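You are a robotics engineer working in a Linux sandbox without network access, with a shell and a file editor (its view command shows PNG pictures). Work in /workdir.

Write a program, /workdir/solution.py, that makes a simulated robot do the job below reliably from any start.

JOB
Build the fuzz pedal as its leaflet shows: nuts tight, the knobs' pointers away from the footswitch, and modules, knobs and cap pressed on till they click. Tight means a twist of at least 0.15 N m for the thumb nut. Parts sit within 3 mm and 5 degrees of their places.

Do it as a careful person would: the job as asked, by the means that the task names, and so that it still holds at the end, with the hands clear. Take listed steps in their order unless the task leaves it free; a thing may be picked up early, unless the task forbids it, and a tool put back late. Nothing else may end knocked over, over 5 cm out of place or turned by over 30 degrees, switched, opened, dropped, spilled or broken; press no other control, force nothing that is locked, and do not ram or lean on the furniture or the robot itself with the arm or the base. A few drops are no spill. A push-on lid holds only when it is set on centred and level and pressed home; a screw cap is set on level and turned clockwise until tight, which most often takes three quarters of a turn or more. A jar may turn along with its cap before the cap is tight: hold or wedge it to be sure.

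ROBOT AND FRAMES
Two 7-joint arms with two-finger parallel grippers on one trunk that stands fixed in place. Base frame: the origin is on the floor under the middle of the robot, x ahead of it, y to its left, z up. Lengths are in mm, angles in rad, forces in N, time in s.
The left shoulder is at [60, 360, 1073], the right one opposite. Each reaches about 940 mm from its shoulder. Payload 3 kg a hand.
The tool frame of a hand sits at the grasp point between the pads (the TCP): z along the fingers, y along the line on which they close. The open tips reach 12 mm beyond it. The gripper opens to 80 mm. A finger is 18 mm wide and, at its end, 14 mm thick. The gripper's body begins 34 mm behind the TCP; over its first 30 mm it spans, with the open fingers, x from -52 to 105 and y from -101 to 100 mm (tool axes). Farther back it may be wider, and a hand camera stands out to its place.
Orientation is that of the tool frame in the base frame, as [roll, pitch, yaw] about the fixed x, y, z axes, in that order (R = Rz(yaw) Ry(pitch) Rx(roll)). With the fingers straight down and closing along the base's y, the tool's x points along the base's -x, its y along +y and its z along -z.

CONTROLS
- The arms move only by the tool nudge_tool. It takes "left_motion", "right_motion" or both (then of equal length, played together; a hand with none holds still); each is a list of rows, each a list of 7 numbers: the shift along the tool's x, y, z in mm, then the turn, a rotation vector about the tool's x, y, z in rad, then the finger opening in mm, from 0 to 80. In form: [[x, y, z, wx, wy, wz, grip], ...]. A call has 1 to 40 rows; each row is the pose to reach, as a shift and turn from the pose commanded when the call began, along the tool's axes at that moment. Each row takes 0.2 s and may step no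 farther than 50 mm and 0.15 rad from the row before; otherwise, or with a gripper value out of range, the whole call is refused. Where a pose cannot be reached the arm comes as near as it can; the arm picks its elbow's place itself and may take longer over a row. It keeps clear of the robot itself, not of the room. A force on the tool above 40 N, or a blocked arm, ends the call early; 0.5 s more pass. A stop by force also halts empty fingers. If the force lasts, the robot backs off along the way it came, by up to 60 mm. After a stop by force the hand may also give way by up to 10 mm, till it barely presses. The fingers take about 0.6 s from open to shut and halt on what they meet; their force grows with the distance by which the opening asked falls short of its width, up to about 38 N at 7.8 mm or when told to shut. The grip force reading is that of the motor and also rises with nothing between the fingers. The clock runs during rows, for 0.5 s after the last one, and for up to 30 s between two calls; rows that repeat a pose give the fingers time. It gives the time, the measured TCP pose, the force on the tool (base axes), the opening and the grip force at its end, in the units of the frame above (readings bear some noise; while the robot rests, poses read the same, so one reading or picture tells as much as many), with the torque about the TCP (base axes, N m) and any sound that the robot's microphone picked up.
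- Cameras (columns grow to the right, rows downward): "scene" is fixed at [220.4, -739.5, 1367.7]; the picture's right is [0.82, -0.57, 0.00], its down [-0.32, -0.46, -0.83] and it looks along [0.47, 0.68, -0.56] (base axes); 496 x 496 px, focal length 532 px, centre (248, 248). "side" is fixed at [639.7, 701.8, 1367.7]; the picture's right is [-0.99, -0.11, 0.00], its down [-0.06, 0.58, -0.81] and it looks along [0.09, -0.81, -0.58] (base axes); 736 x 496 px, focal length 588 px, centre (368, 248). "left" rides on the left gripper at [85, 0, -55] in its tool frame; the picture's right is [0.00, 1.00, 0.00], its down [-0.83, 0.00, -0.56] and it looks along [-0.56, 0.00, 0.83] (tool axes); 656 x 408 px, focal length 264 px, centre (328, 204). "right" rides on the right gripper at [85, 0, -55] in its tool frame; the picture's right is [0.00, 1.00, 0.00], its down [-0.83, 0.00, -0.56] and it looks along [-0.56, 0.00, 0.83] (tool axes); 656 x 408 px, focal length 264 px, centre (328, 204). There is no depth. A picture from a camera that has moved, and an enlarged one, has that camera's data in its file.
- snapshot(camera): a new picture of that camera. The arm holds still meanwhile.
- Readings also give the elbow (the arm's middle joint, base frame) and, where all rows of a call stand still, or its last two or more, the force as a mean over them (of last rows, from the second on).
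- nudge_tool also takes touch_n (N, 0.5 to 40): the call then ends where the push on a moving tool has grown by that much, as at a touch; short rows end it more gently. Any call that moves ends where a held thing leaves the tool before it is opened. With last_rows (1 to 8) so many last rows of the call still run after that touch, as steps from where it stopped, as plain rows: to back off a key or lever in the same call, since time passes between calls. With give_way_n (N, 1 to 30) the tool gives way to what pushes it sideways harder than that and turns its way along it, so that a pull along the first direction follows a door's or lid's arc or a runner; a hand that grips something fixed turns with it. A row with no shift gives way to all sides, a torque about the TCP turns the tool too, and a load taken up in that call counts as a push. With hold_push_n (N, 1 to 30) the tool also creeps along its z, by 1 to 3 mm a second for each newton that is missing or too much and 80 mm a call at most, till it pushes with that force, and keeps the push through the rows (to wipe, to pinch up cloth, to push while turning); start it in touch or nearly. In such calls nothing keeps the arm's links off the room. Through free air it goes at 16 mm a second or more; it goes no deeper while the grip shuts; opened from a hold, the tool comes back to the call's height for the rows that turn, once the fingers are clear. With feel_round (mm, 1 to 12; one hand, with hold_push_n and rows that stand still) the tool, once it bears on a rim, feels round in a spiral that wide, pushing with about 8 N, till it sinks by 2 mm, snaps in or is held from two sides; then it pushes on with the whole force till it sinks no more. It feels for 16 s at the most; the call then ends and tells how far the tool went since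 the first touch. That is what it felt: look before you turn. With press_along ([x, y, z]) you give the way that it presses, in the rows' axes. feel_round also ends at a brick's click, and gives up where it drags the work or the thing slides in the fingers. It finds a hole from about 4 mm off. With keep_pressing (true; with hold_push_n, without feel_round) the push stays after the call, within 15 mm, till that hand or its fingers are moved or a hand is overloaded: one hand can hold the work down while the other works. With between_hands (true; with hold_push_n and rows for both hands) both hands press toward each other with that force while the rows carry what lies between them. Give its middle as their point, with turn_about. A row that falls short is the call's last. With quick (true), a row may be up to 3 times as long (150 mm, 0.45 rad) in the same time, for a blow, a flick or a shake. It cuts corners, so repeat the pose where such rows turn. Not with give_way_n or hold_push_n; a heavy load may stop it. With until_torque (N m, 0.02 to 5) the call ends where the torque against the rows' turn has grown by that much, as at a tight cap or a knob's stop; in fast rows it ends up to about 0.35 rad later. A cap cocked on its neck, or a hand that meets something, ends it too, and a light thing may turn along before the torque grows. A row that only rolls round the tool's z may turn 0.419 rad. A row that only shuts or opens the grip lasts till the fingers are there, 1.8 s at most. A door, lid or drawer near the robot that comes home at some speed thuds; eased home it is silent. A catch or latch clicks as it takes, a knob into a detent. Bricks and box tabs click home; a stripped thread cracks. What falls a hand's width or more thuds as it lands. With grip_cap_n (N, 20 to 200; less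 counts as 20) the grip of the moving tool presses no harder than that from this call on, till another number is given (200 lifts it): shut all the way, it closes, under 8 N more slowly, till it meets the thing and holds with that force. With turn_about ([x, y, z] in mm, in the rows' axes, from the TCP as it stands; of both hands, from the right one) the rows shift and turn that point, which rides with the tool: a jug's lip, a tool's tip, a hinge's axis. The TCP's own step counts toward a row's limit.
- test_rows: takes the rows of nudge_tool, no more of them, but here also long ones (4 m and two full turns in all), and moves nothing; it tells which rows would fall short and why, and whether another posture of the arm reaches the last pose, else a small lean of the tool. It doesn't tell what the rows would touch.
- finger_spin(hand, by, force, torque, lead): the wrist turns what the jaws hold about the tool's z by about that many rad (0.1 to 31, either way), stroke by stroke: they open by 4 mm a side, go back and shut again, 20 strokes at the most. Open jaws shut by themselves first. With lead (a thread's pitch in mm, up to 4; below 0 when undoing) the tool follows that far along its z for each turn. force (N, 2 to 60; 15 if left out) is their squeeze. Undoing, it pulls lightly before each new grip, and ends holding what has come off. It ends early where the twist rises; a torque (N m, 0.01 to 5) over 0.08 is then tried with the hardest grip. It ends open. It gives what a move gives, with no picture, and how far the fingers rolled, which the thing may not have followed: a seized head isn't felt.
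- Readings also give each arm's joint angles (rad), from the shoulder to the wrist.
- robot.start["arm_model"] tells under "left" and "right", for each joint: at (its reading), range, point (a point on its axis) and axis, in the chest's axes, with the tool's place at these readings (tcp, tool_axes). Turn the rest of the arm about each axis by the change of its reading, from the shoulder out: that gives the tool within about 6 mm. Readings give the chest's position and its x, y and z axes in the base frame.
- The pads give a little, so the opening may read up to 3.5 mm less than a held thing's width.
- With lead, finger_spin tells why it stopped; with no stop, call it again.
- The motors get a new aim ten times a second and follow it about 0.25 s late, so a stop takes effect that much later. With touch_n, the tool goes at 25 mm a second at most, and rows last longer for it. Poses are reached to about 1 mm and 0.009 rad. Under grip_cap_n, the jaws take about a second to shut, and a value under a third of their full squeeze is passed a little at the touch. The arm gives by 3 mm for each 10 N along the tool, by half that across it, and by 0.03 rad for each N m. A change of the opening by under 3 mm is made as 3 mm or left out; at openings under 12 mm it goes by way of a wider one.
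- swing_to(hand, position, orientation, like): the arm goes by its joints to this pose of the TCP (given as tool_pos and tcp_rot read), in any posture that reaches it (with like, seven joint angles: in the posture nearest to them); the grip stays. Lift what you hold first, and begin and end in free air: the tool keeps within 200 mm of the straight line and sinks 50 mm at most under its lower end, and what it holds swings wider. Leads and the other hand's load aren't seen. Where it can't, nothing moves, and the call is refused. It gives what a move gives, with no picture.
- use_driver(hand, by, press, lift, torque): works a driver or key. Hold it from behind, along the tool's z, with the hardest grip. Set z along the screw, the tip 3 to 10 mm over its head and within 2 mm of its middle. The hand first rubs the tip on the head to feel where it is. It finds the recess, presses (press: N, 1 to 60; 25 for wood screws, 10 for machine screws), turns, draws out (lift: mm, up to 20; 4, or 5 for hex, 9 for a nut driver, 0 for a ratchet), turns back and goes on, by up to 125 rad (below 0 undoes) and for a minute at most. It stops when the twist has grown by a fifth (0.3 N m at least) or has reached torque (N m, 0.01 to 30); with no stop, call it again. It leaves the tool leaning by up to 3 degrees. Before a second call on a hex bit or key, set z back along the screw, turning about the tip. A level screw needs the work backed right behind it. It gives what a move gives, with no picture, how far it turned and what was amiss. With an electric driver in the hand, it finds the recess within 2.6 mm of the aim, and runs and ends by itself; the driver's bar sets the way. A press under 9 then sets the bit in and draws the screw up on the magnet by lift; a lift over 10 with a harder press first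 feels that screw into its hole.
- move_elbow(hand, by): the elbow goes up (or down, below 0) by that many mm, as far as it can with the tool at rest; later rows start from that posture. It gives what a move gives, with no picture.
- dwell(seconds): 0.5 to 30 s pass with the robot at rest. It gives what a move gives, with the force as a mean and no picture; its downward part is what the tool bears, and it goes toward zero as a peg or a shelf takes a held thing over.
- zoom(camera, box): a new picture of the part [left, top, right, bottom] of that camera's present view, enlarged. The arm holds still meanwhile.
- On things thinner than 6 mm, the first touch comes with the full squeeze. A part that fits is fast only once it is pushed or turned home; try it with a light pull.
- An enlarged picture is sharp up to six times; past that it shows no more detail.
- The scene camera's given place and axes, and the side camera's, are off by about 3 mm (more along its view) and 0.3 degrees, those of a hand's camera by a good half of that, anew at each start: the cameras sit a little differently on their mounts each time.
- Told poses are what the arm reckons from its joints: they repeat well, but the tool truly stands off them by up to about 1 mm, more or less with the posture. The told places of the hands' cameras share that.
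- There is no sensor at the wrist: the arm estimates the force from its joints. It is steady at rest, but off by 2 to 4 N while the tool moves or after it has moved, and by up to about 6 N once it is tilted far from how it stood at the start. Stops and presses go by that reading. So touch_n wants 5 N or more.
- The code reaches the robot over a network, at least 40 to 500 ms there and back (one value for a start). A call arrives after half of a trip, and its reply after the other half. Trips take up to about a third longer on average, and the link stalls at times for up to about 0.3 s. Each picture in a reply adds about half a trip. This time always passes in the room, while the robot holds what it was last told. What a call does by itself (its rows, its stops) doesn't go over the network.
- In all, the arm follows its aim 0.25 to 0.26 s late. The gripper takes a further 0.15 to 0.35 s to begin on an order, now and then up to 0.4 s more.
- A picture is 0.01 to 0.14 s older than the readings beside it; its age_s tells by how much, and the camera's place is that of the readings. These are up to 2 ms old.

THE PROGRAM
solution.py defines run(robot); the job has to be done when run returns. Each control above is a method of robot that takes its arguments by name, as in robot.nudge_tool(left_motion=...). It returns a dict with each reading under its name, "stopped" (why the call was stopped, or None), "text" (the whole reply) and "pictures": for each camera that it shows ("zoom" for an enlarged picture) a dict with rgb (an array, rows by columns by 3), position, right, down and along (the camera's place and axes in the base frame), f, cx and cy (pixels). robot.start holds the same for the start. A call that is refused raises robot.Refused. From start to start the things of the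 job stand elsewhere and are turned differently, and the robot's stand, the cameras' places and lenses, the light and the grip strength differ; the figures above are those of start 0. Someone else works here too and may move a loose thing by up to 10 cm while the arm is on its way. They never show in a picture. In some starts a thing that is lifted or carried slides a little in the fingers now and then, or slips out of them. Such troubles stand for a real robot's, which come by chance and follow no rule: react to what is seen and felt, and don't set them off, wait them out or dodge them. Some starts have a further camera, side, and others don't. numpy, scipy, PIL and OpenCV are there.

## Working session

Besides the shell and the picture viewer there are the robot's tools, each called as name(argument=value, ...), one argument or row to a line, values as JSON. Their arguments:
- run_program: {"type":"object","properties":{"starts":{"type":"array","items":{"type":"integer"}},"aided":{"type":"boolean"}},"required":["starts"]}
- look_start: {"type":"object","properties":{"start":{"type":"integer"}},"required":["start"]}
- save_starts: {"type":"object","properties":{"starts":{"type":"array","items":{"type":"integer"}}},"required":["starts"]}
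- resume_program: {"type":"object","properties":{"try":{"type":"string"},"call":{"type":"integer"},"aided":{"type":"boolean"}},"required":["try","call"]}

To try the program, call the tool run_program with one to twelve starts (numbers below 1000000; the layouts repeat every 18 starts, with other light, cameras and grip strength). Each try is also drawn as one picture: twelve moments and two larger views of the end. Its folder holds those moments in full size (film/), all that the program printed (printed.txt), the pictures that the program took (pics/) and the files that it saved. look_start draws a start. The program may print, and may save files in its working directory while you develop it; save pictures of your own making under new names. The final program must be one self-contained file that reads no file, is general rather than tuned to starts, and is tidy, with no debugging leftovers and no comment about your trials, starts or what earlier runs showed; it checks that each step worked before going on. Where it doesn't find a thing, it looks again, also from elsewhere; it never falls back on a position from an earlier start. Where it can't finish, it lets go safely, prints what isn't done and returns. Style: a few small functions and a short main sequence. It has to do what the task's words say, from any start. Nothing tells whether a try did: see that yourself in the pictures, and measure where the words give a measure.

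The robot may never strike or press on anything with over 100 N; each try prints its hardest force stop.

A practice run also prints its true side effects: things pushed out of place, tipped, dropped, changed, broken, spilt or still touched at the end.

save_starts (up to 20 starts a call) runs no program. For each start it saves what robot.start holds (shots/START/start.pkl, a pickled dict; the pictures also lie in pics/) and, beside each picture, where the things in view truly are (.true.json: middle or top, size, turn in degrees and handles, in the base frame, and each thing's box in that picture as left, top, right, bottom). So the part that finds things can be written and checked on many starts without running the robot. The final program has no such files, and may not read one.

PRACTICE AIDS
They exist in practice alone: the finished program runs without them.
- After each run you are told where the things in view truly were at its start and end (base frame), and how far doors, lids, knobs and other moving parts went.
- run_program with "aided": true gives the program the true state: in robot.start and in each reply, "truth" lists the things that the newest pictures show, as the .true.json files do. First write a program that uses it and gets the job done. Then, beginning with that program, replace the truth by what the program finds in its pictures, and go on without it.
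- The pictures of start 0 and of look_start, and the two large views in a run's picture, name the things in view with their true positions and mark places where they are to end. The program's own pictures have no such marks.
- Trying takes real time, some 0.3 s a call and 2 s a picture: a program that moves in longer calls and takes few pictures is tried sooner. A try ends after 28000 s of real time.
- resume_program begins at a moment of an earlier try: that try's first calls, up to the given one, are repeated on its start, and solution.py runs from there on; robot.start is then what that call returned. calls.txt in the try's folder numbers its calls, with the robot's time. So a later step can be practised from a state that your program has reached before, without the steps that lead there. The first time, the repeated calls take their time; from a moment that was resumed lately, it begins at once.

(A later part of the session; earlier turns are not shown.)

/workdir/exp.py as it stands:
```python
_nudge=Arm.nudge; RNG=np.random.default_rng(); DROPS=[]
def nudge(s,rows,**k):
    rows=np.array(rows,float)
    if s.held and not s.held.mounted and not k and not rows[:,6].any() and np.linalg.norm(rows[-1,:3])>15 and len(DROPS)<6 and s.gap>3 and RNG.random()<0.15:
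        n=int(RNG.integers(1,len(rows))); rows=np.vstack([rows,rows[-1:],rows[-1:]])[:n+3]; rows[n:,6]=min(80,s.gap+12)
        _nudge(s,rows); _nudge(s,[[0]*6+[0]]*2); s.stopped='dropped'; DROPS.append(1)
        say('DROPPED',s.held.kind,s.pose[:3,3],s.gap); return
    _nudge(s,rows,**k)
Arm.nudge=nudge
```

```bash
cd /workdir; cat src/g_bench.py src/h_job.py
```

```text
# ---------------------------------------------------------------- moving things

class Bench:
    """The two arms and what is known of the things on the table."""

    def __init__(self, robot):
        self.arms = [Arm(robot, "left"), Arm(robot, "right")]
        # A picture that shows nothing to measure makes the reckoning fail, which is trouble like any other.
        self.troubles = (Trouble, robot.Refused, ValueError, IndexError, cv2.error)
        self.mat, self.parts, self.reserved, self.active = None, [], [], None
        self.known, self.misses, self.way_back, self.home, self.unchecked = False, [], None, None, None

    def first(self, kind):
        return required(next((part for part in self.parts if part.kind == kind), None), f"no {kind} is in sight")

    def loose(self):
        return [part for part in self.parts if not part.mounted]

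    def pedal(self):
        return [part for part in self.parts if part.mounted]

    def outside(self):
        """The member by which the pedal is best seen."""
        return next((part for part in self.pedal() if part.kind == "lid"), self.first("case"))

    def relief(self, without=None, also=()):
        return Relief(self.mat, [part for part in [*self.parts, *also] if part is not without])

    def update(self, part, pose):
        """Notes a new pose of a part; the members of the pedal go together."""
        change = pose @ inverse(part.pose)
        for member in self.parts:
            if member is part or member.mounted and part.mounted:
                member.pose = change @ member.pose

    def note_shut(self):
        """From now on the lid stands for the whole outside of the pedal."""
        self.first("lid").shape = SHAPES["shut case"]
        for member in self.pedal():
            member.covered = member.kind != "lid"

    def close_up(self, arm, part, margin, points=None):
        """A picture round a part or some points, with all other parts as things that may hide it."""
        view = arm.close_up(apply(part.pose, part.shape.corners) if points is None else points, margin)
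        view.screens += [(other.shape, other.pose) for other in self.parts if other is not part and not other.covered]
        return view

    def overview(self, arm):
        """A sharp picture of the hand's half of the table from straight above."""
        arm.rise(900)
        arm.opening = 80.0
        arm.withdraw(hand_pose((640, 240 * arm.side, 1060), np.pi, (0, -0.6, 0)))
        if self.mat is None:
            arm.calibrate()
        whole = arm.picture()
        boxes = [(left, top, left + 246, top + 153) for top in (27, 180) for left in (82, 328)]
        tiles = [arm.picture(box) for box in boxes]
        evened = [tile.rgb * (whole.rgb[top:bottom, left:right].mean(axis=(0, 1)) / tile.rgb.mean(axis=(0, 1)))
                  for tile, (left, top, right, bottom) in zip(tiles, boxes)]
        rgb = np.vstack([np.hstack(evened[:2]), np.hstack(evened[2:])]).clip(0, 255).astype(np.uint8)
        view = View(rgb, tiles[0].f, tiles[0].centre, whole.pose, arm.grey, whole.screens)
        arm.grey = view.grey = mat_grey(view)
        return view

    def survey(self):
        """Finds the pedal and all loose parts anew."""
        views = [self.overview(arm) for arm in sorted(self.arms, key=lambda arm: arm is not self.active)]
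        self.active, self.mat = None, self.mat or find_mat(views)
        self.parts = self.pedal()
        if self.parts:
            pedal = self.outside()
            view = min(views, key=lambda view: abs(view.eye[1] - pedal.middle[1]))
            self.update(pedal, track(pedal, view))
        for kind in dict.fromkeys(KIT):
            missing = KIT.count(kind) - sum(part.kind == kind for part in self.parts)
            if missing:
                found = find_parts(kind, missing, views, self.mat, self.parts, self.misses)
                self.parts += [part for _, part in found[:missing]]
        self.first("case").mounted = self.known = True

    def engage(self, arm):
        """Makes room for one arm by drawing the other back."""
        if arm is not self.active:
            next(other for other in self.arms if other is not arm).park()
            self.active = arm

    def travel(self, arm, goal):
        """Goes up, across and down to a pose, no higher than the things on the way call for."""
        self.engage(arm)
        points = [PALM.filling, finger_points(max(arm.opening, arm.gap))]
        points = np.vstack(points + ([apply(arm.hold, arm.held.shape.filling)] if arm.held else []))
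        relief = self.relief(arm.held)
        needed = max(pose[2, 3] + 8 - relief.clearance(apply(pose, points), 8)
                     for pose in [arm.pose] + arm.path(arm.pose, goal, 10))
        arm.rise(needed)
        arm.go(shifted(goal, max(0, needed - goal[2, 3]) * UP))

    def see_pedal(self, arm, member=None, points=None):
        """Measures where the pedal stands, from the whole of it or from one member of it round some points."""
        seen = member or self.outside()
        view = self.close_up(arm, seen, 20, points)
        self.update(seen, refind(seen, view, PEDAL_SPREAD))
        return view

    def look(self, arm, part):
        """Finds a part near where it was, from the hand's place or else from another side; gives the picture."""
        if part.mounted:
            return self.see_pedal(arm)
        for turn in (0, np.copysign(1.3, arm.wrist_turn(arm.pose))):
            if turn:
                self.travel(arm, arm.pose @ level((0, 0, 0), turn))
            view = self.close_up(arm, part, 12)
            rating, match, pose = locate(part.kind, view, part.middle, 12, self.relief(part), part.pose)
            if rating > 1.2 and match > 0.45:
                twins = spun([pose], *TWINS.get(part.kind, [UPRIGHT]))
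                part.pose = min(twins, key=lambda twin: angle_between(twin, part.pose))
                return view
        self.misses.append(part)
        raise Trouble(f"the {part.kind} is not where it was")

    def approach(self, part, planner):
        """Brings a hand over a part and plans anew with what it sees there; gives the plan and the picture."""
        plan = planner() or cheapest(picks(self, part, Relief(self.mat, [])))
        required(plan, f"the {part.kind} is out of reach")
        if plan.arm.elbow_drift > 0.9:
            plan.arm.park()
        for _ in range(3):
            arm = plan.arm
            arm.opening = opening_for(part, plan.grasp)
            self.travel(arm, shifted(part.pose @ plan.grasp.pose, 65 * UP))
            view, plan = self.look(arm, part), planner()
            if not plan or plan.arm is arm and angle_between(arm.pose, part.pose @ plan.grasp.pose) < 0.5:
                break
        return plan, view

    def take(self, part, planner):
        """Grips a part; gives the plan that goes with the grip, or None where there is no way."""
        plan, high = self.approach(part, planner)
        if not plan:
            return None
        arm, grasp = plan.arm, plan.grasp
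        arm.opening = opening_for(part, grasp)
        self.travel(arm, backed_off(part.pose @ grasp.pose, 45))
        arm.go(backed_off(part.pose @ grasp.pose, 20), 8, touch_n=10)
        spread = PEDAL_SPREAD if part.mounted else spread_on(is_uneven(part.shape, part.pose, self.relief(part)))
        pose, match = fit(part.shape, part.pose, [high, self.close_up(arm, part, 6)], spread, 1.5)
        required(match > 0.3, f"the {part.kind} is not where it was")
        self.update(part, pose)
        arm.go(backed_off(part.pose @ grasp.pose, 12), 4, touch_n=8)
        arm.go(part.pose @ grasp.pose, 3, touch_n=8)
        arm.grip(0)
        arm.clicked = False
        required(-4 < arm.gap - grasp.width < 2, f"the fingers missed the {part.kind}")
        if not part.mounted:
            arm.held, arm.hold, self.way_back = part, inverse(arm.pose) @ part.pose, plan._replace(goal=part.pose)
        return plan

    def put_down(self, plan):
        """Sets the held part down where the plan has its goal."""
        arm, part = plan.arm, plan.arm.held
        hand = let_down(part.shape, plan.goal, inverse(arm.hold)) @ inverse(arm.hold)
        self.travel(arm, shifted(hand, 12 * UP))
        arm.go(shifted(hand, 10 * UP))
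        if arm.move(shifted(hand, 3 * UP), 3, touch_n=9):
            arm.move(shifted(hand, -3 * UP), 1, touch_n=7)
        arm.release()
        part.pose, part.wedged = plan.goal, False

    def move_aside(self, part):
        """Puts a part on a free spot, if there is a way; gives whether there was."""
        plan = plan_aside(self, part) and self.take(part, lambda: plan_aside(self, part))
        if plan:
            self.put_down(plan)
        return bool(plan)

    def let_go(self):
        """Puts back what is still held and opens the fingers."""
        self.known, arm = False, self.active
        with suppress(*self.troubles):
            if arm and arm.held:
                arm.grip(0)
                if arm.gap > 3 and not arm.held.mounted:
                    self.put_down(self.way_back)
        with suppress(*self.troubles):
            if arm and not arm.opening:
                arm.release()


# ---------------------------------------------------------------- the job

def slide_pedal(bench, goal):
    """Slides the pedal over the mat till its case has the given pose."""
    case, member = bench.first("case"), bench.outside()
    goal = goal @ inverse(case.pose) @ member.pose
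    plan = required(bench.take(member, lambda: plan_direct(bench, member, goal)), "no way to take hold of the pedal")
    bench.home = case.pose if bench.home is None else bench.home
    plan.arm.go(shifted(goal, (member.pose - goal)[2, 3] * UP) @ plan.grasp.pose, 6, touch_n=25)
    bench.update(member, goal)
    plan.arm.release(rise=55)
    bench.see_pedal(plan.arm)


def shift_pedal(bench, goals):
    """Clears a way and slides the pedal to one of the goals."""
    route = plan_route(bench, goals)
    bench.reserved = route + finished_pedal(route[-1].pose)
    for part in to_clear(bench, route):
        bench.move_aside(part)
    slide_pedal(bench, route[-1].pose)


def draw_pedal_near(bench):
    """Brings the pedal to where both hands reach all of it from above, unless it stands there."""
    pose = bench.first("case").pose
    goals = [level((x, y, pose[2, 3])) for x in (690, 675) for y in (0, 12, -12, 24, -24)]
    if min(np.linalg.norm((goal - pose)[:3, 3]) for goal in goals) > 20 or abs(yaw_of(pose)) > 0.3:
        shift_pedal(bench, goals)
    bench.reserved = finished_pedal(bench.first("case").pose)


def set_free(bench, part):
    """Moves away what hems a part in, a loose thing or the pedal; failing that, the fingers do with less room."""
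    case = bench.first("case")
    beside = bench.relief(part).under(part.middle) < case.pose[2, 3] + 4
    if any(picks(bench, part, Relief(bench.mat, bench.pedal()))):
        gaps = {other: np.linalg.norm(other.middle - part.middle) - other.shape.radius for other in bench.loose()}
        bench.reserved.append(Part("case", level(part.middle)))
        neighbours = [other for other in sorted(gaps, key=gaps.get) if other is not part and gaps[other] < 70]
        if any(map(bench.move_aside, neighbours)):
            return
    elif beside and any(picks(bench, part, Relief(bench.mat, []))):
        away = 60 * unit((case.middle - part.middle) * (1, 1, 0))
        shift_pedal(bench, [shifted(case.pose, apply(frame(turn=turn * UP), away)) for turn in (0, 0.5, -0.5)])
        return
    required(not part.wedged, f"no way to take the {part.kind}")
    part.wedged = True


def fetch(bench, kind, place):
    """Takes up a part for a place in the pedal, after standing it up or moving it into the open if need be."""
    def direct(part):
        return plan_direct(bench, part, bench.first("case").pose @ level(place))

    parts = required([part for part in bench.loose() if part.kind == kind], f"no {kind} is in sight")
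    part = min(parts, key=lambda part: getattr(direct(part), "cost", np.inf))
    for _ in range(6):
        draw_pedal_near(bench)
        plan = bench.take(part, lambda: direct(part) or plan_aside(bench, part))
        if not plan:
            set_free(bench, part)
        elif plan.final:
            return part, plan
        else:
            bench.put_down(plan)
    raise Trouble(f"the {kind} cannot be taken as it has to be held")


def insert(bench, arm, seat):
    """Lowers the held part into a seat, which is its pose in the pedal, till it bears there."""
    part, case = arm.held, bench.first("case")
    owner, _, entry, bears, _ = SEATS[part.kind]

    def hand(height):
        return shifted(case.pose @ seat @ inverse(arm.hold), height * UP)

    def is_in():
        return arm.pose[2, 3] < hand(bears + 2.5)[2, 3]

    high = max(entry + 14, 50 - apply(seat, part.shape.corners)[:, 2].min())
    arm.see_held()
    for width in (2.5, 4, 4, 5.5):
        bench.travel(arm, hand(high))
        arm.see_held()
        bench.see_pedal(arm)
        arm.go(hand(high), 8)
        arm.go(hand(entry + 9), 4, touch_n=8)
        arm.see_held()
        bench.see_pedal(arm, bench.first(owner), apply(case.pose @ seat, 1.2 * part.shape.corners))
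        if arm.move(hand(entry + 2), 2, touch_n=8):
            arm.move(hand(-3), 0.7, touch_n=6)
        if not is_in():
            arm.feel(width)
        if is_in():
            return
    raise Trouble(f"the {part.kind} does not go into its place")


def turn_over(bench, part, plan):
    """Lays down a module that proved to be upside down, noting which end belongs up."""
    part.twins = [twin for twin in MODULE_TWINS if twin[2, 2] * part.pose[2, 2] < 0]
    plan.arm.rise(plan.arm.pose[2, 3] + 12)
    plan.arm.see_held()
    landing = find_room(bench, part, [plan._replace(goal=toppled(plan.grasp))], can_stand_up)
    bench.put_down(required(landing, f"no room to turn the {part.kind} over"))


def tighten(bench, arm):
    """Runs the held nut down its stud till it is felt to be tight and is seen to lie on the lid."""
    nut, idle, height = arm.held, [arm.torque], arm.pose[2, 3]
    nut.mounted, lid_top = True, bench.first("lid").pose[2, 3] + 3
    lowest = height - nut.pose[2, 3] + lid_top
    for _ in range(30):
        roll = arm.roll
        if arm.screw() and arm.wind_up(np.mean(idle)):
            with suppress(Trouble):
                arm.see_held()
            if nut.pose[2, 3] < lid_top + 2:
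                return
        height = max(lowest, height - PITCH * (arm.roll - roll) / (2 * np.pi))
        arm.turn_back(height)
        idle.append(arm.torque)
    raise Stuck("a nut does not get tight")


def put_in(bench, kind, place):
    """Puts a part in its place in the pedal and makes it fast; gives the part and how it was held."""
    fixing = SEATS[kind].fixing
    for _ in range(3):
        part, plan = fetch(bench, kind, place)
        arm, seat = plan.arm, inverse(bench.first("case").pose) @ plan.goal
        insert(bench, arm, seat)
        if fixing == "thread":
            tighten(bench, arm)
        if fixing != "snap" or arm.press(PUSHES[:2] if len(part.ends) > 1 else PUSHES):
            arm.release(4, rise=45)
            part.pose, part.mounted = bench.first("case").pose @ seat, True
            return part, plan
        required(kind in SOCKETS, f"the {kind} does not click")
        turn_over(bench, part, plan)
    raise Trouble(f"the {kind} does not click")


def look_over(bench, part, plan, height=45):
    """Brings the hand over a mounted part and measures where the pedal stands."""
    bench.travel(plan.arm, shifted(part.pose @ plan.grasp.pose, height * UP))
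    bench.see_pedal(plan.arm, bench.first("case") if part.kind == "lid" else None)


def seen_in_place(bench, part, plan, height=45):
    """The pose in which a mounted part is seen from above."""
    look_over(bench, part, plan, height)
    return refind(part, bench.close_up(plan.arm, part, 8), [2, 2, 2, 0.03, 0.03, 0.08])


def aim(bench, knob, plan):
    """Twists a knob on its shaft till it is seen to point away from the footswitch."""
    for _ in range(4):
        seen = seen_in_place(bench, knob, plan)
        twist = yaw_of(knob.pose @ inverse(seen))
        if abs(twist) < 0.03:
            return
        plan.arm.go(turned(knob.pose @ plan.grasp.pose, -twist * UP), 4, touch_n=8)
        plan.arm.grip(0)
        plan.arm.go(turned(plan.arm.pose, twist * UP))
        plan.arm.release(4, rise=45)
    required(abs(twist) < 0.07, "a knob does not point the right way")


def check_seat(bench, part, plan):
    """Makes sure that a part that is only laid in sits in its place."""
    for height in (45, 80):
        with suppress(Trouble):
            seen = part.at(seen_in_place(bench, part, plan, height))
            if np.linalg.norm(seen.middle - part.middle) < 2.8 and angle_between(seen.pose, part.pose) < 0.06:
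                return
    part.mounted, bench.unchecked = False, None
    raise Trouble(f"the {part.kind} does not sit in its place")


def mount(bench, kind, place):
    """Mounts a part and looks it over; after trouble in the looking, only that is done again."""
    bench.unchecked = bench.unchecked or put_in(bench, kind, place)
    if kind == "knob":
        aim(bench, *bench.unchecked)
    elif kind == "nut":
        look_over(bench, *bench.unchecked)
    elif not SEATS[kind].fixing:
        check_seat(bench, *bench.unchecked)
    if kind == "lid":
        bench.note_shut()
    bench.unchecked = None


def attempt(bench, step, *details):
    """Does a step. After trouble it lets go, looks over the whole table again and starts the step anew."""
    for left in reversed(range(6)):
        try:
            if not bench.known:
                bench.survey()
            return step(bench, *details)
        except bench.troubles as trouble:
            if not left:
                raise Stuck(trouble) from trouble
            bench.let_go()


def run(robot):
    bench = Bench(robot)
    to_mount = [(kind, place) for kind, seat in SEATS.items() for place in seat.places]
    try:
        attempt(bench, draw_pedal_near)
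        while to_mount:
            attempt(bench, mount, *to_mount[0])
            to_mount.pop(0)
        attempt(bench, slide_pedal, bench.home)
    except Stuck as reason:
        bench.let_go()
        print(f"Stopped: {reason}. Not done:", ", ".join(kind for kind, _ in to_mount) or "putting the pedal back")
    for arm in bench.arms:
        with suppress(*bench.troubles):
            arm.park()
```

```bash
cd /workdir; cat hooks.py lib.py lg.sh picof.py; ls runs | tail -12; ls runs/068_start20 | head -20
```

```text
# development only: logging, overlays, checkpoints
import os,traceback
from PIL import Image
np.set_printoptions(precision=2, suppress=True, linewidth=200)
CALLS=[0]; MADE=[0]; LIMIT=[int(open("/workdir/limit.txt").read())]; NOW=[0.0]; PIC=[0]; LAST={}; T0=time.time(); TAG=[str(os.getpid())+'-'+str(int(T0)%100000)]
class Spy:
    def __init__(s,r): s.r=r; s.start=r.start; s.Refused=r.Refused
    def __getattr__(s,n):
        f=getattr(s.r,n)
        def g(**k):
            CALLS[0]+=1; MADE[0]+=1
            if MADE[0]>LIMIT[0]: raise SystemExit('call limit')
            try: out=f(**k)
            except s.Refused as e: say('REFUSED',e); raise
            NOW[0]=out.get('time_s',NOW[0]); LAST['r']=out
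            if out.get('truth'): LAST['t']=out['truth']
            return out
        return g
def ptxt(p): return f'{p[:3,3]} yaw {np.degrees(yaw_of(p)):.1f} lean {np.degrees(lean_of(p)):.1f}'
def extra(text): return ' | '.join(l for l in text.split('\n') if l and not l.startswith(('time_s','left_','right_','chest','stops so far','left joints allow','right joints allow'))).replace('the force on the tool changed by as much as was asked','TOUCH').replace("; the commanded pose now lies on the row's line, as far along as the tool got",'').replace('; the commanded pose is now the measured one','')[:300]
def say(*a): print(f'[{CALLS[0]} {NOW[0]:.0f}s]',*a,file=open('log.txt','a'))
def F(s): return np.array(LAST['r'][s.name+'_wrist_force'])
_play=Arm.play
def play(s,poses,**k):
    _play(s,poses,**k); g=poses[-1]
    say('   ',s.name[0],len(poses),s.pose[:3,3],'e',s.pose[:3,3]-g[:3,3],(turn_of(s.pose@inverse(g))*1000).round(),'F',F(s),'g',round(s.opening,1),s.gap,k or '',extra(LAST['r'].get('text','')),'q',np.array(LAST['r'][s.name+'_joint angles']).round(1)[[0,1,2,4,5,6]] if len(poses)>8 and not k else '')
Arm.play=play
_work=Arm.work
def work(s,rows,opening=0,**k):
    q=s.roll; _work(s,rows,opening,**k); T=LAST['r'].get('truth') or []
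    lid=[t['yaw'] for t in T if t['name']=='pedal lid']; nut=[t for t in T if t['name']=='thumb nut' and np.linalg.norm(np.array(t['centre'])-s.pose[:3,3])<25]
    say('  work',len(rows),f'd {rows[-1][0]:.1f} t {rows[-1][1]:.2f} q {q:.2f}>{s.roll:.2f}',s.pose[:3,3].round(1),'F',F(s),'T',s.torque,s.gap,'STOP'+extra(LAST['r'].get('text',''))[10:70] if s.stopped else '',(lid[0],(nut[0]['yaw']-lid[0])%360,nut[0]['centre'][2]) if lid and nut else '')
Arm.work=work
_twist=Arm.wind_up
def twist(s,idle):
    r=_twist(s,idle); say('  TWIST',round(idle,2),r); return r
Arm.wind_up=twist
_feel=Arm.feel
def feel(s,w):
    p=s.pose[:3,3]; _feel(s,w); say('  FEEL',w,s.pose[:3,3]-p,'F',F(s),extra(LAST['r'].get('text','')))
Arm.feel=feel
def sname(shape): return next(n for n,x in SHAPES.items() if x is shape) if shape is not FINGER else 'FINGER'
def dump(what,part,view,args):
    pickle.dump(dict(what=what,call=CALLS[0],kind=part.kind,shape=sname(part.shape),pose=part.pose,args=args,jpg=cv2.imencode('.jpg',view.rgb,[1,96])[1],f=view.f,centre=view.centre,cam=view.pose,grey=view.grey,screens=[(sname(a),b) for a,b in view.screens],truth=LAST['r'].get('truth')),open('fits.pkl','ab'))
_best_fit=best_fit
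def best_fit(*a):
    INNER[0]+=1
    try: return _best_fit(*a)
    finally: INNER[0]-=1
def overlay(view,shape,pose,k=1.0):
    im=cv2.resize(view.rgb,None,fx=k,fy=k,interpolation=cv2.INTER_CUBIC)
    _,px,n,sharp=view.contours(shape,pose,4/view.scale(apply(pose,shape.middle)))
    for p,s in zip(px,sharp): cv2.circle(im,tuple(int(round(x)) for x in ((p+0.5)*k-0.5)*16),12,(0,255,255) if s else (255,0,255),-1,cv2.LINE_AA,4)
    return im
KINDS={'nine volt battery':'battery','circuit board':'board','pedal lid':'lid','red clipping module':'red','yellow clipping module':'yellow','thumb nut':'nut','pedal knob':'knob','footswitch cap':'cap','pedal board':'mat','pedal case':'case'}
def versus(name,shape,out):
    mid=apply(out,shape.middle); ts=[t for t in LAST['r'].get('truth') or [] if KINDS.get(t['name'])==name.replace('shut case','lid')]
    if not ts: return ''
    t=min(ts,key=lambda t:np.linalg.norm(mid-t['centre'])); return f"| T {np.round(mid-t['centre'],1)} yaw {(t['yaw']+270)%360-180:.0f} tilt {t['tilt']}"
_fit=fit; INNER=[0]; MATCH={}
def note(what,shape,pose,view,out,m):
    if view.rgb.shape[1]<=656:
        name=next((n for n,s in SHAPES.items() if s is shape),'fingers'); PIC[0]+=1; os.makedirs('o',exist_ok=True)
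        Image.fromarray(overlay(view,shape,out)).save(f'o/{CALLS[0]:04d}_{name}.jpg',quality=85)
        say(' ',what,name,m,ptxt(out),'d',apply(out,shape.middle)-apply(pose,shape.middle),np.degrees(turn_of(out@inverse(pose))).round(1),versus(name,shape,out))
def fit(shape,pose,views,*a,**k):
    out,m=_fit(shape,pose,views,*a,**k); MATCH[out.tobytes()]=m
    if not INNER[0] and isinstance(shape,Shape): note('fit',shape,pose,views[-1],out,f'm {m:.2f}')
    return out,m
_refind=refind
def refind(part,view,*a):
    INNER[0]+=1; MATCH.clear(); dump('refind',part,view,a)
    try: out=_refind(part,view,*a)
    except Trouble: note('REFIND FAILED',part.shape,part.pose,view,part.pose,f'best {max(MATCH.values()):.2f}'); raise
    finally: INNER[0]-=1
    note('refind',part.shape,part.pose,view,out,f'm {MATCH[out.tobytes()]:.2f}/{len(MATCH)}'); return out
_locate=locate
def locate(kind,view,middle,span,relief,expected=None):
    INNER[0]+=1; MATCH.clear(); r,m,out=_locate(kind,view,middle,span,relief,expected); INNER[0]-=1
    if expected is not None: dump('look',Part(kind,expected),view,(cv2.imencode('.png',((relief.heights-700)*20).clip(0,60000).astype(np.uint16))[1],out))
    note('locate',SHAPES[kind],shifted(out,middle-apply(out,SHAPES[kind].middle)),view,out,f'r {r:.2f} m {m:.2f} z {out[:3,2].round(1)}'); return r,m,out
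_survey=Bench.survey
def survey(s,*a,**k):
    _survey(s,*a,**k); say('SURVEY mat',ptxt(s.mat.pose))
    for p in s.parts: say('  ',p.kind,p.middle,f'yaw {np.degrees(yaw_of(p.pose)):.1f} lean {np.degrees(lean_of(p.pose)):.1f}',p.mounted or '')
Bench.survey=survey
_take=Bench.take
def take(s,part,planner):
    say('TAKE',part.kind,part.middle); p=_take(s,part,planner)
    if not p: say('NO WAY'); return p
    say('TOOK',p.arm.name,f'w {p.grasp.width} cost {p.cost:.2f} tilt {np.linalg.norm(tilt_of(p.arm.pose)):.2f}',p.final and 'final' or 'aside '+ptxt(p.goal)); return p
Bench.take=take
_let_go=Bench.let_go
def let_go(s):
    e=sys.exc_info()[1]; msg=f'TROUBLE {e} '+'>'.join(f.name for f in traceback.extract_tb(e.__traceback__) if f.filename!='<string>'); say(msg); print(CALLS[0],msg); _let_go(s)
Bench.let_go=let_go
_insert=insert
def insert(b,arm,seat):
    _insert(b,arm,seat); say('INSERTED',arm.held.kind,ptxt(inverse(b.first('case').pose@seat)@arm.held.pose))
_attempt=attempt
def attempt(b,step,*d):
    if b.known: checkpoint(b,step.__name__+(d[0] if d and isinstance(d[0],str) else ''))
    return _attempt(b,step,*d)
class Pk(pickle.Pickler):
    def persistent_id(s,o):
        if isinstance(o,Shape): return ('shape',next(n for n,x in SHAPES.items() if x is o))
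        if isinstance(o,Spy): return ('robot',)
        if o is cv2.error: return ('cv2',)
        if isinstance(o,type) and o.__name__ in('Bench','Arm','Part','Plan','Grasp','Refused','Trouble'): return ('class',o.__name__)
def checkpoint(b,tag):
    os.makedirs('/workdir/cp',exist_ok=True); Pk(open(f'/workdir/cp/{tag}_{CALLS[0]}_{NOW[0]:.1f}.pkl','wb')).dump((CALLS[0],b)); say('CHECKPOINT',tag,f'real {time.time()-T0:.0f}s')
def restore(robot):
    t=robot.start.get('time_s',0)
    if not t: return None
    here=np.array([robot.start[n+'_tool_pos'] for n in('left','right')])
    class Un(pickle.Unpickler):
        def persistent_load(s,i): return cv2.error if i[0]=='cv2' else SHAPES[i[1]] if i[0]=='shape' else robot if i[0]=='robot' else robot.Refused if i[1]=='Refused' else globals()[i[1]]
    if os.path.exists('/workdir/force.txt'):
        n,b=Un(open(open('/workdir/force.txt').read().strip(),'rb')).load(); b.known=False; CALLS[0]=n
        for p in b.parts+b.reserved: p.wedged=False
        for a in b.arms: a.held=None; a.read(robot.start)
        return b
    for f in sorted([f for f in glob.glob('/workdir/cp/*.pkl') if -0.15<t-float(f.rsplit('_',1)[1][:-4])<6],key=os.path.getmtime)[::-1]:
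        n,b=Un(open(f,'rb')).load()
        for p in b.parts+b.reserved: p.wedged=False
        if np.abs(np.array([a.told[:3,3] for a in b.arms])-here).max()<1: CALLS[0]=n; NOW[0]=t; say('RESTORED',f); return b
_run=run
def run(robot):
    global Bench
    robot=Spy(robot); b=restore(robot)
    if b is None and robot.start.get('time_s',0):
        old=pickle.load(open('/workdir/shots/3/start.pkl','rb')); robot.start={**old,**robot.start,'pictures':old['pictures']}
    if b is not None:
        Bench=lambda r: b
        done=[p for p in b.parts if p.mounted]; base=inverse(b.first('case').pose); inner=attempt
        def skipping(b,step,*d):
            if step is draw_pedal_near and b.home is not None: return
            if step is mount and any(p.kind==d[0] and np.linalg.norm((base@p.pose)[:2,3]-d[1][:2])<5 for p in done): return
            return inner(b,step,*d)
        globals()['attempt']=skipping
    _run(robot); print(f'real {time.time()-T0:.0f}s')
if os.path.exists('/workdir/exp.py'): exec(open('/workdir/exp.py').read())
import glob,pickle,sys,time
for _f in sorted(glob.glob('/workdir/src/[a-h]_*.py')): exec(compile(open(_f).read(),_f,'exec'))
np.set_printoptions(precision=2, suppress=True, linewidth=170)
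#!/bin/bash
# lg.sh run from to [width]
awk -v a=$2 -v b=$3 '{n=substr($1,2)+0} n>=a && n<=b' runs/$1/log.txt | cut -c1-${4:-210} | sed -E "s/ +/ /g; s/\[ /[/g; s/ \]/]/g; s/\{'touch_n': ([0-9]+)\}/t\1/; s/stopped in row ([0-9]+) \((left|right) hand\):/r\1/"
import sys,glob,os
def picof(run,call):
    calls=[l.split() for l in open(f'runs/{run}/calls.txt')]
    idx=[int(c[0]) for c in calls if c[-1] in('zoom','snapshot')]
    pics=[p for p in sorted(glob.glob(f'runs/{run}/pics/*.png')) if not os.path.basename(p).startswith('000')]
    assert len(idx)==len(pics),(len(idx),len(pics))
    return pics[idx.index(call)]
if __name__=='__main__':
    for a in sys.argv[2:]:
        s,c=a.split(':'); print(picof(f'{sys.argv[1]}_start{s}',int(c)))
064_start8002
065_start7001
066_start7001
067_start7001
068_start18
068_start19
068_start20
068_start21
068_start22
068_start23
068_start24
068_start25
calls.txt
film
film.png
fits.pkl
log.txt
o
pics
printed.txt
solution.py
```

```bash
cd /workdir; for s in 18 19 20 21 22 23 24 25; do echo == $s; grep -n "DROPPED\|Trouble\|TROUBLE\|trouble" runs/068_start$s/log.txt | cut -c1-170 | head -30; done
```

```text
== 18
31:[29 71s] DROPPED yellow [ 706.58 -197.59  777.77] 0.0
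33:[29 71s] TROUBLE the right hand did not get where it was to go attempt>draw_pedal_near>shift_pedal>move_aside>put_down>travel>go>required
140:[123 262s] DROPPED battery [710.55 253.79 834.97] 0.0
142:[123 262s] TROUBLE the left hand did not get where it was to go attempt>mount>put_in>insert>travel>rise>go>required
223:[194 399s] DROPPED board [705.28 111.89 836.99] 0.0
225:[194 399s] TROUBLE the left hand did not get where it was to go attempt>mount>put_in>insert>travel>go>required
260:[225 475s] DROPPED board [651.44  11.57 840.32] 0.0
262:[225 475s] TROUBLE the left hand did not get where it was to go attempt>mount>put_in>insert>travel>go>required
340:[294 609s] DROPPED red [704.5   32.2  833.01] 0.0
342:[294 609s] TROUBLE the right hand did not get where it was to go attempt>mount>put_in>turn_over>put_down>travel>rise>go>required
371:[318 678s] TROUBLE the red is not where it was attempt>mount>put_in>fetch>take>approach>look
401:[341 751s] TROUBLE the red is not where it was attempt>mount>put_in>fetch>take>required
435:[370 829s] TROUBLE the fingers missed the red attempt>mount>put_in>fetch>take>required
462:[393 893s] TROUBLE the red is not where it was attempt>mount>put_in>fetch>take>approach>look
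494:[420 977s] TROUBLE the red is not where it was run>attempt
== 19
95:[84 164s] DROPPED board [846.51 221.07 837.83] 0.0
97:[84 164s] TROUBLE the left hand did not get where it was to go attempt>mount>put_in>insert>travel>rise>go>required
132:[115 244s] DROPPED board [845.92 221.72 838.67] 0.0
134:[115 244s] TROUBLE the left hand did not get where it was to go attempt>mount>put_in>insert>travel>rise>go>required
171:[148 329s] DROPPED board [666.23  12.89 839.28] 0.0
173:[148 329s] TROUBLE the left hand did not get where it was to go attempt>mount>put_in>insert>travel>go>required
277:[237 500s] TROUBLE the yellow is not where it was attempt>mount>put_in>fetch>take>required
344:[297 616s] DROPPED yellow [ 693.86 -126.44  831.83] 0.0
346:[297 616s] TROUBLE the right hand did not get where it was to go attempt>mount>put_in>insert>travel>rise>go>required
406:[349 715s] DROPPED lid [ 856.15 -288.81  831.3 ] 0.0
408:[349 715s] TROUBLE the right hand did not get where it was to go attempt>mount>put_in>insert>travel>rise>go>required
613:[532 1118s] DROPPED knob [731.29  -2.49 833.96] 0.0
615:[532 1118s] TROUBLE the right hand did not get where it was to go attempt>mount>put_in>insert>travel>go>required
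697:[603 1262s] TROUBLE the knob is not where it was attempt>mount>put_in>fetch>take>approach>look
722:[623 1313s] TROUBLE the knob is not where it was attempt>mount>put_in>fetch>take>approach>look
747:[643 1369s] TROUBLE the knob is not where it was attempt>mount>put_in>fetch>take>approach>look
775:[664 1424s] TROUBLE the knob is not where it was attempt>mount>put_in>fetch>take>approach>look
806:[688 1484s] TROUBLE the knob is not where it was attempt>mount>put_in>fetch>take>required
832:[709 1538s] TROUBLE the knob is not where it was run>attempt
== 20
50:[46 110s] DROPPED red [637.42 157.95 776.07] 14.7
52:[46 110s] TROUBLE the left hand did not get where it was to go attempt>draw_pedal_near>shift_pedal>move_aside>put_down>go>required
130:[113 263s] TROUBLE the left hand did not get where it was to go attempt>mount>put_in>insert>travel>rise>go>required
222:[193 425s] DROPPED red [688.33  55.81 831.42] 0.0
224:[193 425s] TROUBLE the left hand did not get where it was to go attempt>mount>put_in>insert>travel>go>required
274:[237 521s] DROPPED red [678.72 143.59 805.36] 0.0
276:[237 521s] TROUBLE the left hand did not get where it was to go attempt>mount>put_in>fetch>put_down>travel>go>required
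475:[414 862s] DROPPED yellow [703.03 -18.66 831.52] 0.0
477:[414 862s] TROUBLE the left hand did not get where it was to go attempt>mount>put_in>turn_over>put_down>travel>rise>go>required
509:[438 923s] TROUBLE no way to take the yellow attempt>mount>put_in>fetch>set_free>required
538:[459 978s] TROUBLE no way to take the yellow attempt>mount>put_in>fetch>set_free>required
567:[480 1034s] TROUBLE no way to take the yellow attempt>mount>put_in>fetch>set_free>required
596:[501 1091s] TROUBLE no way to take the yellow attempt>mount>put_in>fetch>set_free>required
625:[522 1147s] TROUBLE no way to take the yellow run>attempt
== 21
157:[138 254s] DROPPED red [693.    47.66 831.53] 0.0
159:[138 254s] TROUBLE the left hand did not get where it was to go attempt>mount>put_in>turn_over>put_down>travel>go>required
191:[162 323s] TROUBLE no way to take the red attempt>mount>put_in>fetch>set_free>required
220:[183 392s] TROUBLE no way to take the red attempt>mount>put_in>fetch>set_free>required
249:[204 458s] TROUBLE no way to take the red attempt>mount>put_in>fetch>set_free>required
278:[225 528s] TROUBLE no way to take the red attempt>mount>put_in>fetch>set_free>required
307:[246 591s] TROUBLE no way to take the red run>attempt
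== 22
30:[28 67s] DROPPED red [640.54 -69.76 792.89] 0.0
32:[28 67s] TROUBLE the right hand did not get where it was to go attempt>draw_pedal_near>shift_pedal>move_aside>put_down>travel>go>required
68:[60 148s] DROPPED red [ 637.68 -105.74  775.64] 15.0
70:[60 148s] TROUBLE the right hand did not get where it was to go attempt>draw_pedal_near>shift_pedal>move_aside>put_down>go>required
111:[97 238s] DROPPED red [ 638.27 -107.22  777.37] 14.7
113:[97 238s] TROUBLE the right hand did not get where it was to go attempt>draw_pedal_near>shift_pedal>move_aside>put_down>go>required
172:[150 358s] DROPPED cap [609.12  86.31 774.8 ] 0.0
174:[150 358s] TROUBLE the right hand did not get where it was to go attempt>draw_pedal_near>shift_pedal>move_aside>put_down>travel>go>required
390:[339 703s] DROPPED red [737.14 212.78 830.12] 0.0
392:[339 703s] TROUBLE the left hand did not get where it was to go attempt>mount>put_in>insert>travel>rise>go>required
453:[392 813s] DROPPED yellow [ 650.98 -146.3   831.3 ] 0.0
455:[392 813s] TROUBLE the right hand did not get where it was to go attempt>mount>put_in>insert>travel>rise>go>required
== 23
85:[74 173s] TROUBLE the left hand did not get where it was to go attempt>mount>put_in>insert>travel>rise>go>required
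147:[128 295s] DROPPED board [758.35 268.97 835.99] 0.0
149:[128 295s] TROUBLE the left hand did not get where it was to go attempt>mount>put_in>insert>travel>rise>go>required
184:[159 375s] DROPPED board [757.49 270.   835.62] 0.0
186:[159 375s] TROUBLE the left hand did not get where it was to go attempt>mount>put_in>insert>travel>rise>go>required
267:[230 523s] DROPPED red [705.37  47.48 830.75] 0.0
269:[230 523s] TROUBLE the left hand did not get where it was to go attempt>mount>put_in>insert>travel>go>required
301:[254 591s] TROUBLE no way to take the red attempt>mount>put_in>fetch>set_free>required
329:[274 648s] TROUBLE no way to take the red attempt>mount>put_in>fetch>set_free>required
357:[294 706s] TROUBLE no way to take the red attempt>mount>put_in>fetch>set_free>required
386:[315 769s] TROUBLE no way to take the red attempt>mount>put_in>fetch>set_free>required
414:[335 831s] TROUBLE no way to take the red run>attempt
== 24
24:[21 72s] TROUBLE the red is not where it was attempt>draw_pedal_near>shift_pedal>move_aside>take>approach>look
216:[189 458s] DROPPED yellow [601.61  94.24 825.09] 0.0
218:[189 458s] TROUBLE the left hand did not get where it was to go attempt>mount>put_in>insert>travel>rise>go>required
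254:[221 536s] DROPPED yellow [693.53  -8.38 824.03] 0.0
256:[221 536s] TROUBLE the left hand did not get where it was to go attempt>mount>put_in>insert>travel>go>required
287:[244 599s] TROUBLE no way to take the yellow attempt>mount>put_in>fetch>set_free>required
315:[264 660s] TROUBLE no way to take the yellow attempt>mount>put_in>fetch>set_free>required
342:[283 719s] TROUBLE no way to take the yellow attempt>mount>put_in>fetch>set_free>required
369:[302 776s] TROUBLE no way to take the yellow run>attempt
== 25
31:[29 74s] DROPPED lid [648.13 203.87 778.35] 9.2
33:[29 74s] TROUBLE the left hand did not get where it was to go attempt>draw_pedal_near>shift_pedal>move_aside>put_down>travel>go>required
88:[78 183s] DROPPED yellow [704.21 103.1  804.7 ] 0.0
90:[78 183s] TROUBLE the left hand did not get where it was to go attempt>draw_pedal_near>shift_pedal>move_aside>put_down>travel>go>required
136:[117 275s] TROUBLE the cap is not where it was attempt>draw_pedal_near>shift_pedal>move_aside>take>required
184:[159 374s] DROPPED knob [ 706.59 -124.5   775.26] 0.0
186:[159 374s] TROUBLE the right hand did not get where it was to go attempt>draw_pedal_near>shift_pedal>move_aside>put_down>travel>go>required
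264:[229 538s] DROPPED battery [658.7   27.94 836.37] 0.0
266:[229 538s] TROUBLE the left hand did not get where it was to go attempt>mount>put_in>insert>travel>go>required
297:[252 598s] TROUBLE no way to take the battery attempt>mount>put_in>fetch>set_free>required
326:[273 661s] TROUBLE no way to take the battery attempt>mount>put_in>fetch>set_free>required
355:[294 724s] TROUBLE no way to take the battery attempt>mount>put_in>fetch>set_free>required
384:[315 789s] TROUBLE no way to take the battery attempt>mount>put_in>fetch>set_free>required
413:[336 852s] TROUBLE no way to take the battery run>attempt
```

```bash
cd /workdir; grep -h -o "stopped[^|]*" runs/0[3-6]*/log.txt | sed -E 's/[0-9.]+/N/g' | cut -c1-110 | sort | uniq -c | sort -rn | head; head -5 runs/064_start8002/calls.txt; ls runs/064_start8002
```

```text
    860 stopped in row N (left hand): TOUCH q 
    683 stopped in row N (right hand): TOUCH q 
    137 stopped in row N (right hand): the torque grew by the amount asked
     86 stopped in row N (left hand): TOUCH
     66 stopped in row N (right hand): TOUCH
     55 stopped in row N (left hand): the torque grew by the amount asked
     46 stopped in row N (left hand): it sank and bears again, or is held from two sides
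     40 stopped in row N (right hand): it sank and bears again, or is held from two sides
     34 stopped in row N (left hand): the force on the tool passed its limit at N N (the readings are from after the s
     14 stopped in row N (right hand): the force on the tool passed its limit at N N (the readings are from after the 
1 4.6 s nudge_tool
2 7.2 s nudge_tool
3 7.2 s zoom
4 8.1 s snapshot
5 8.2 s zoom
calls.txt
film
film.png
pics
printed.txt
solution.py
```

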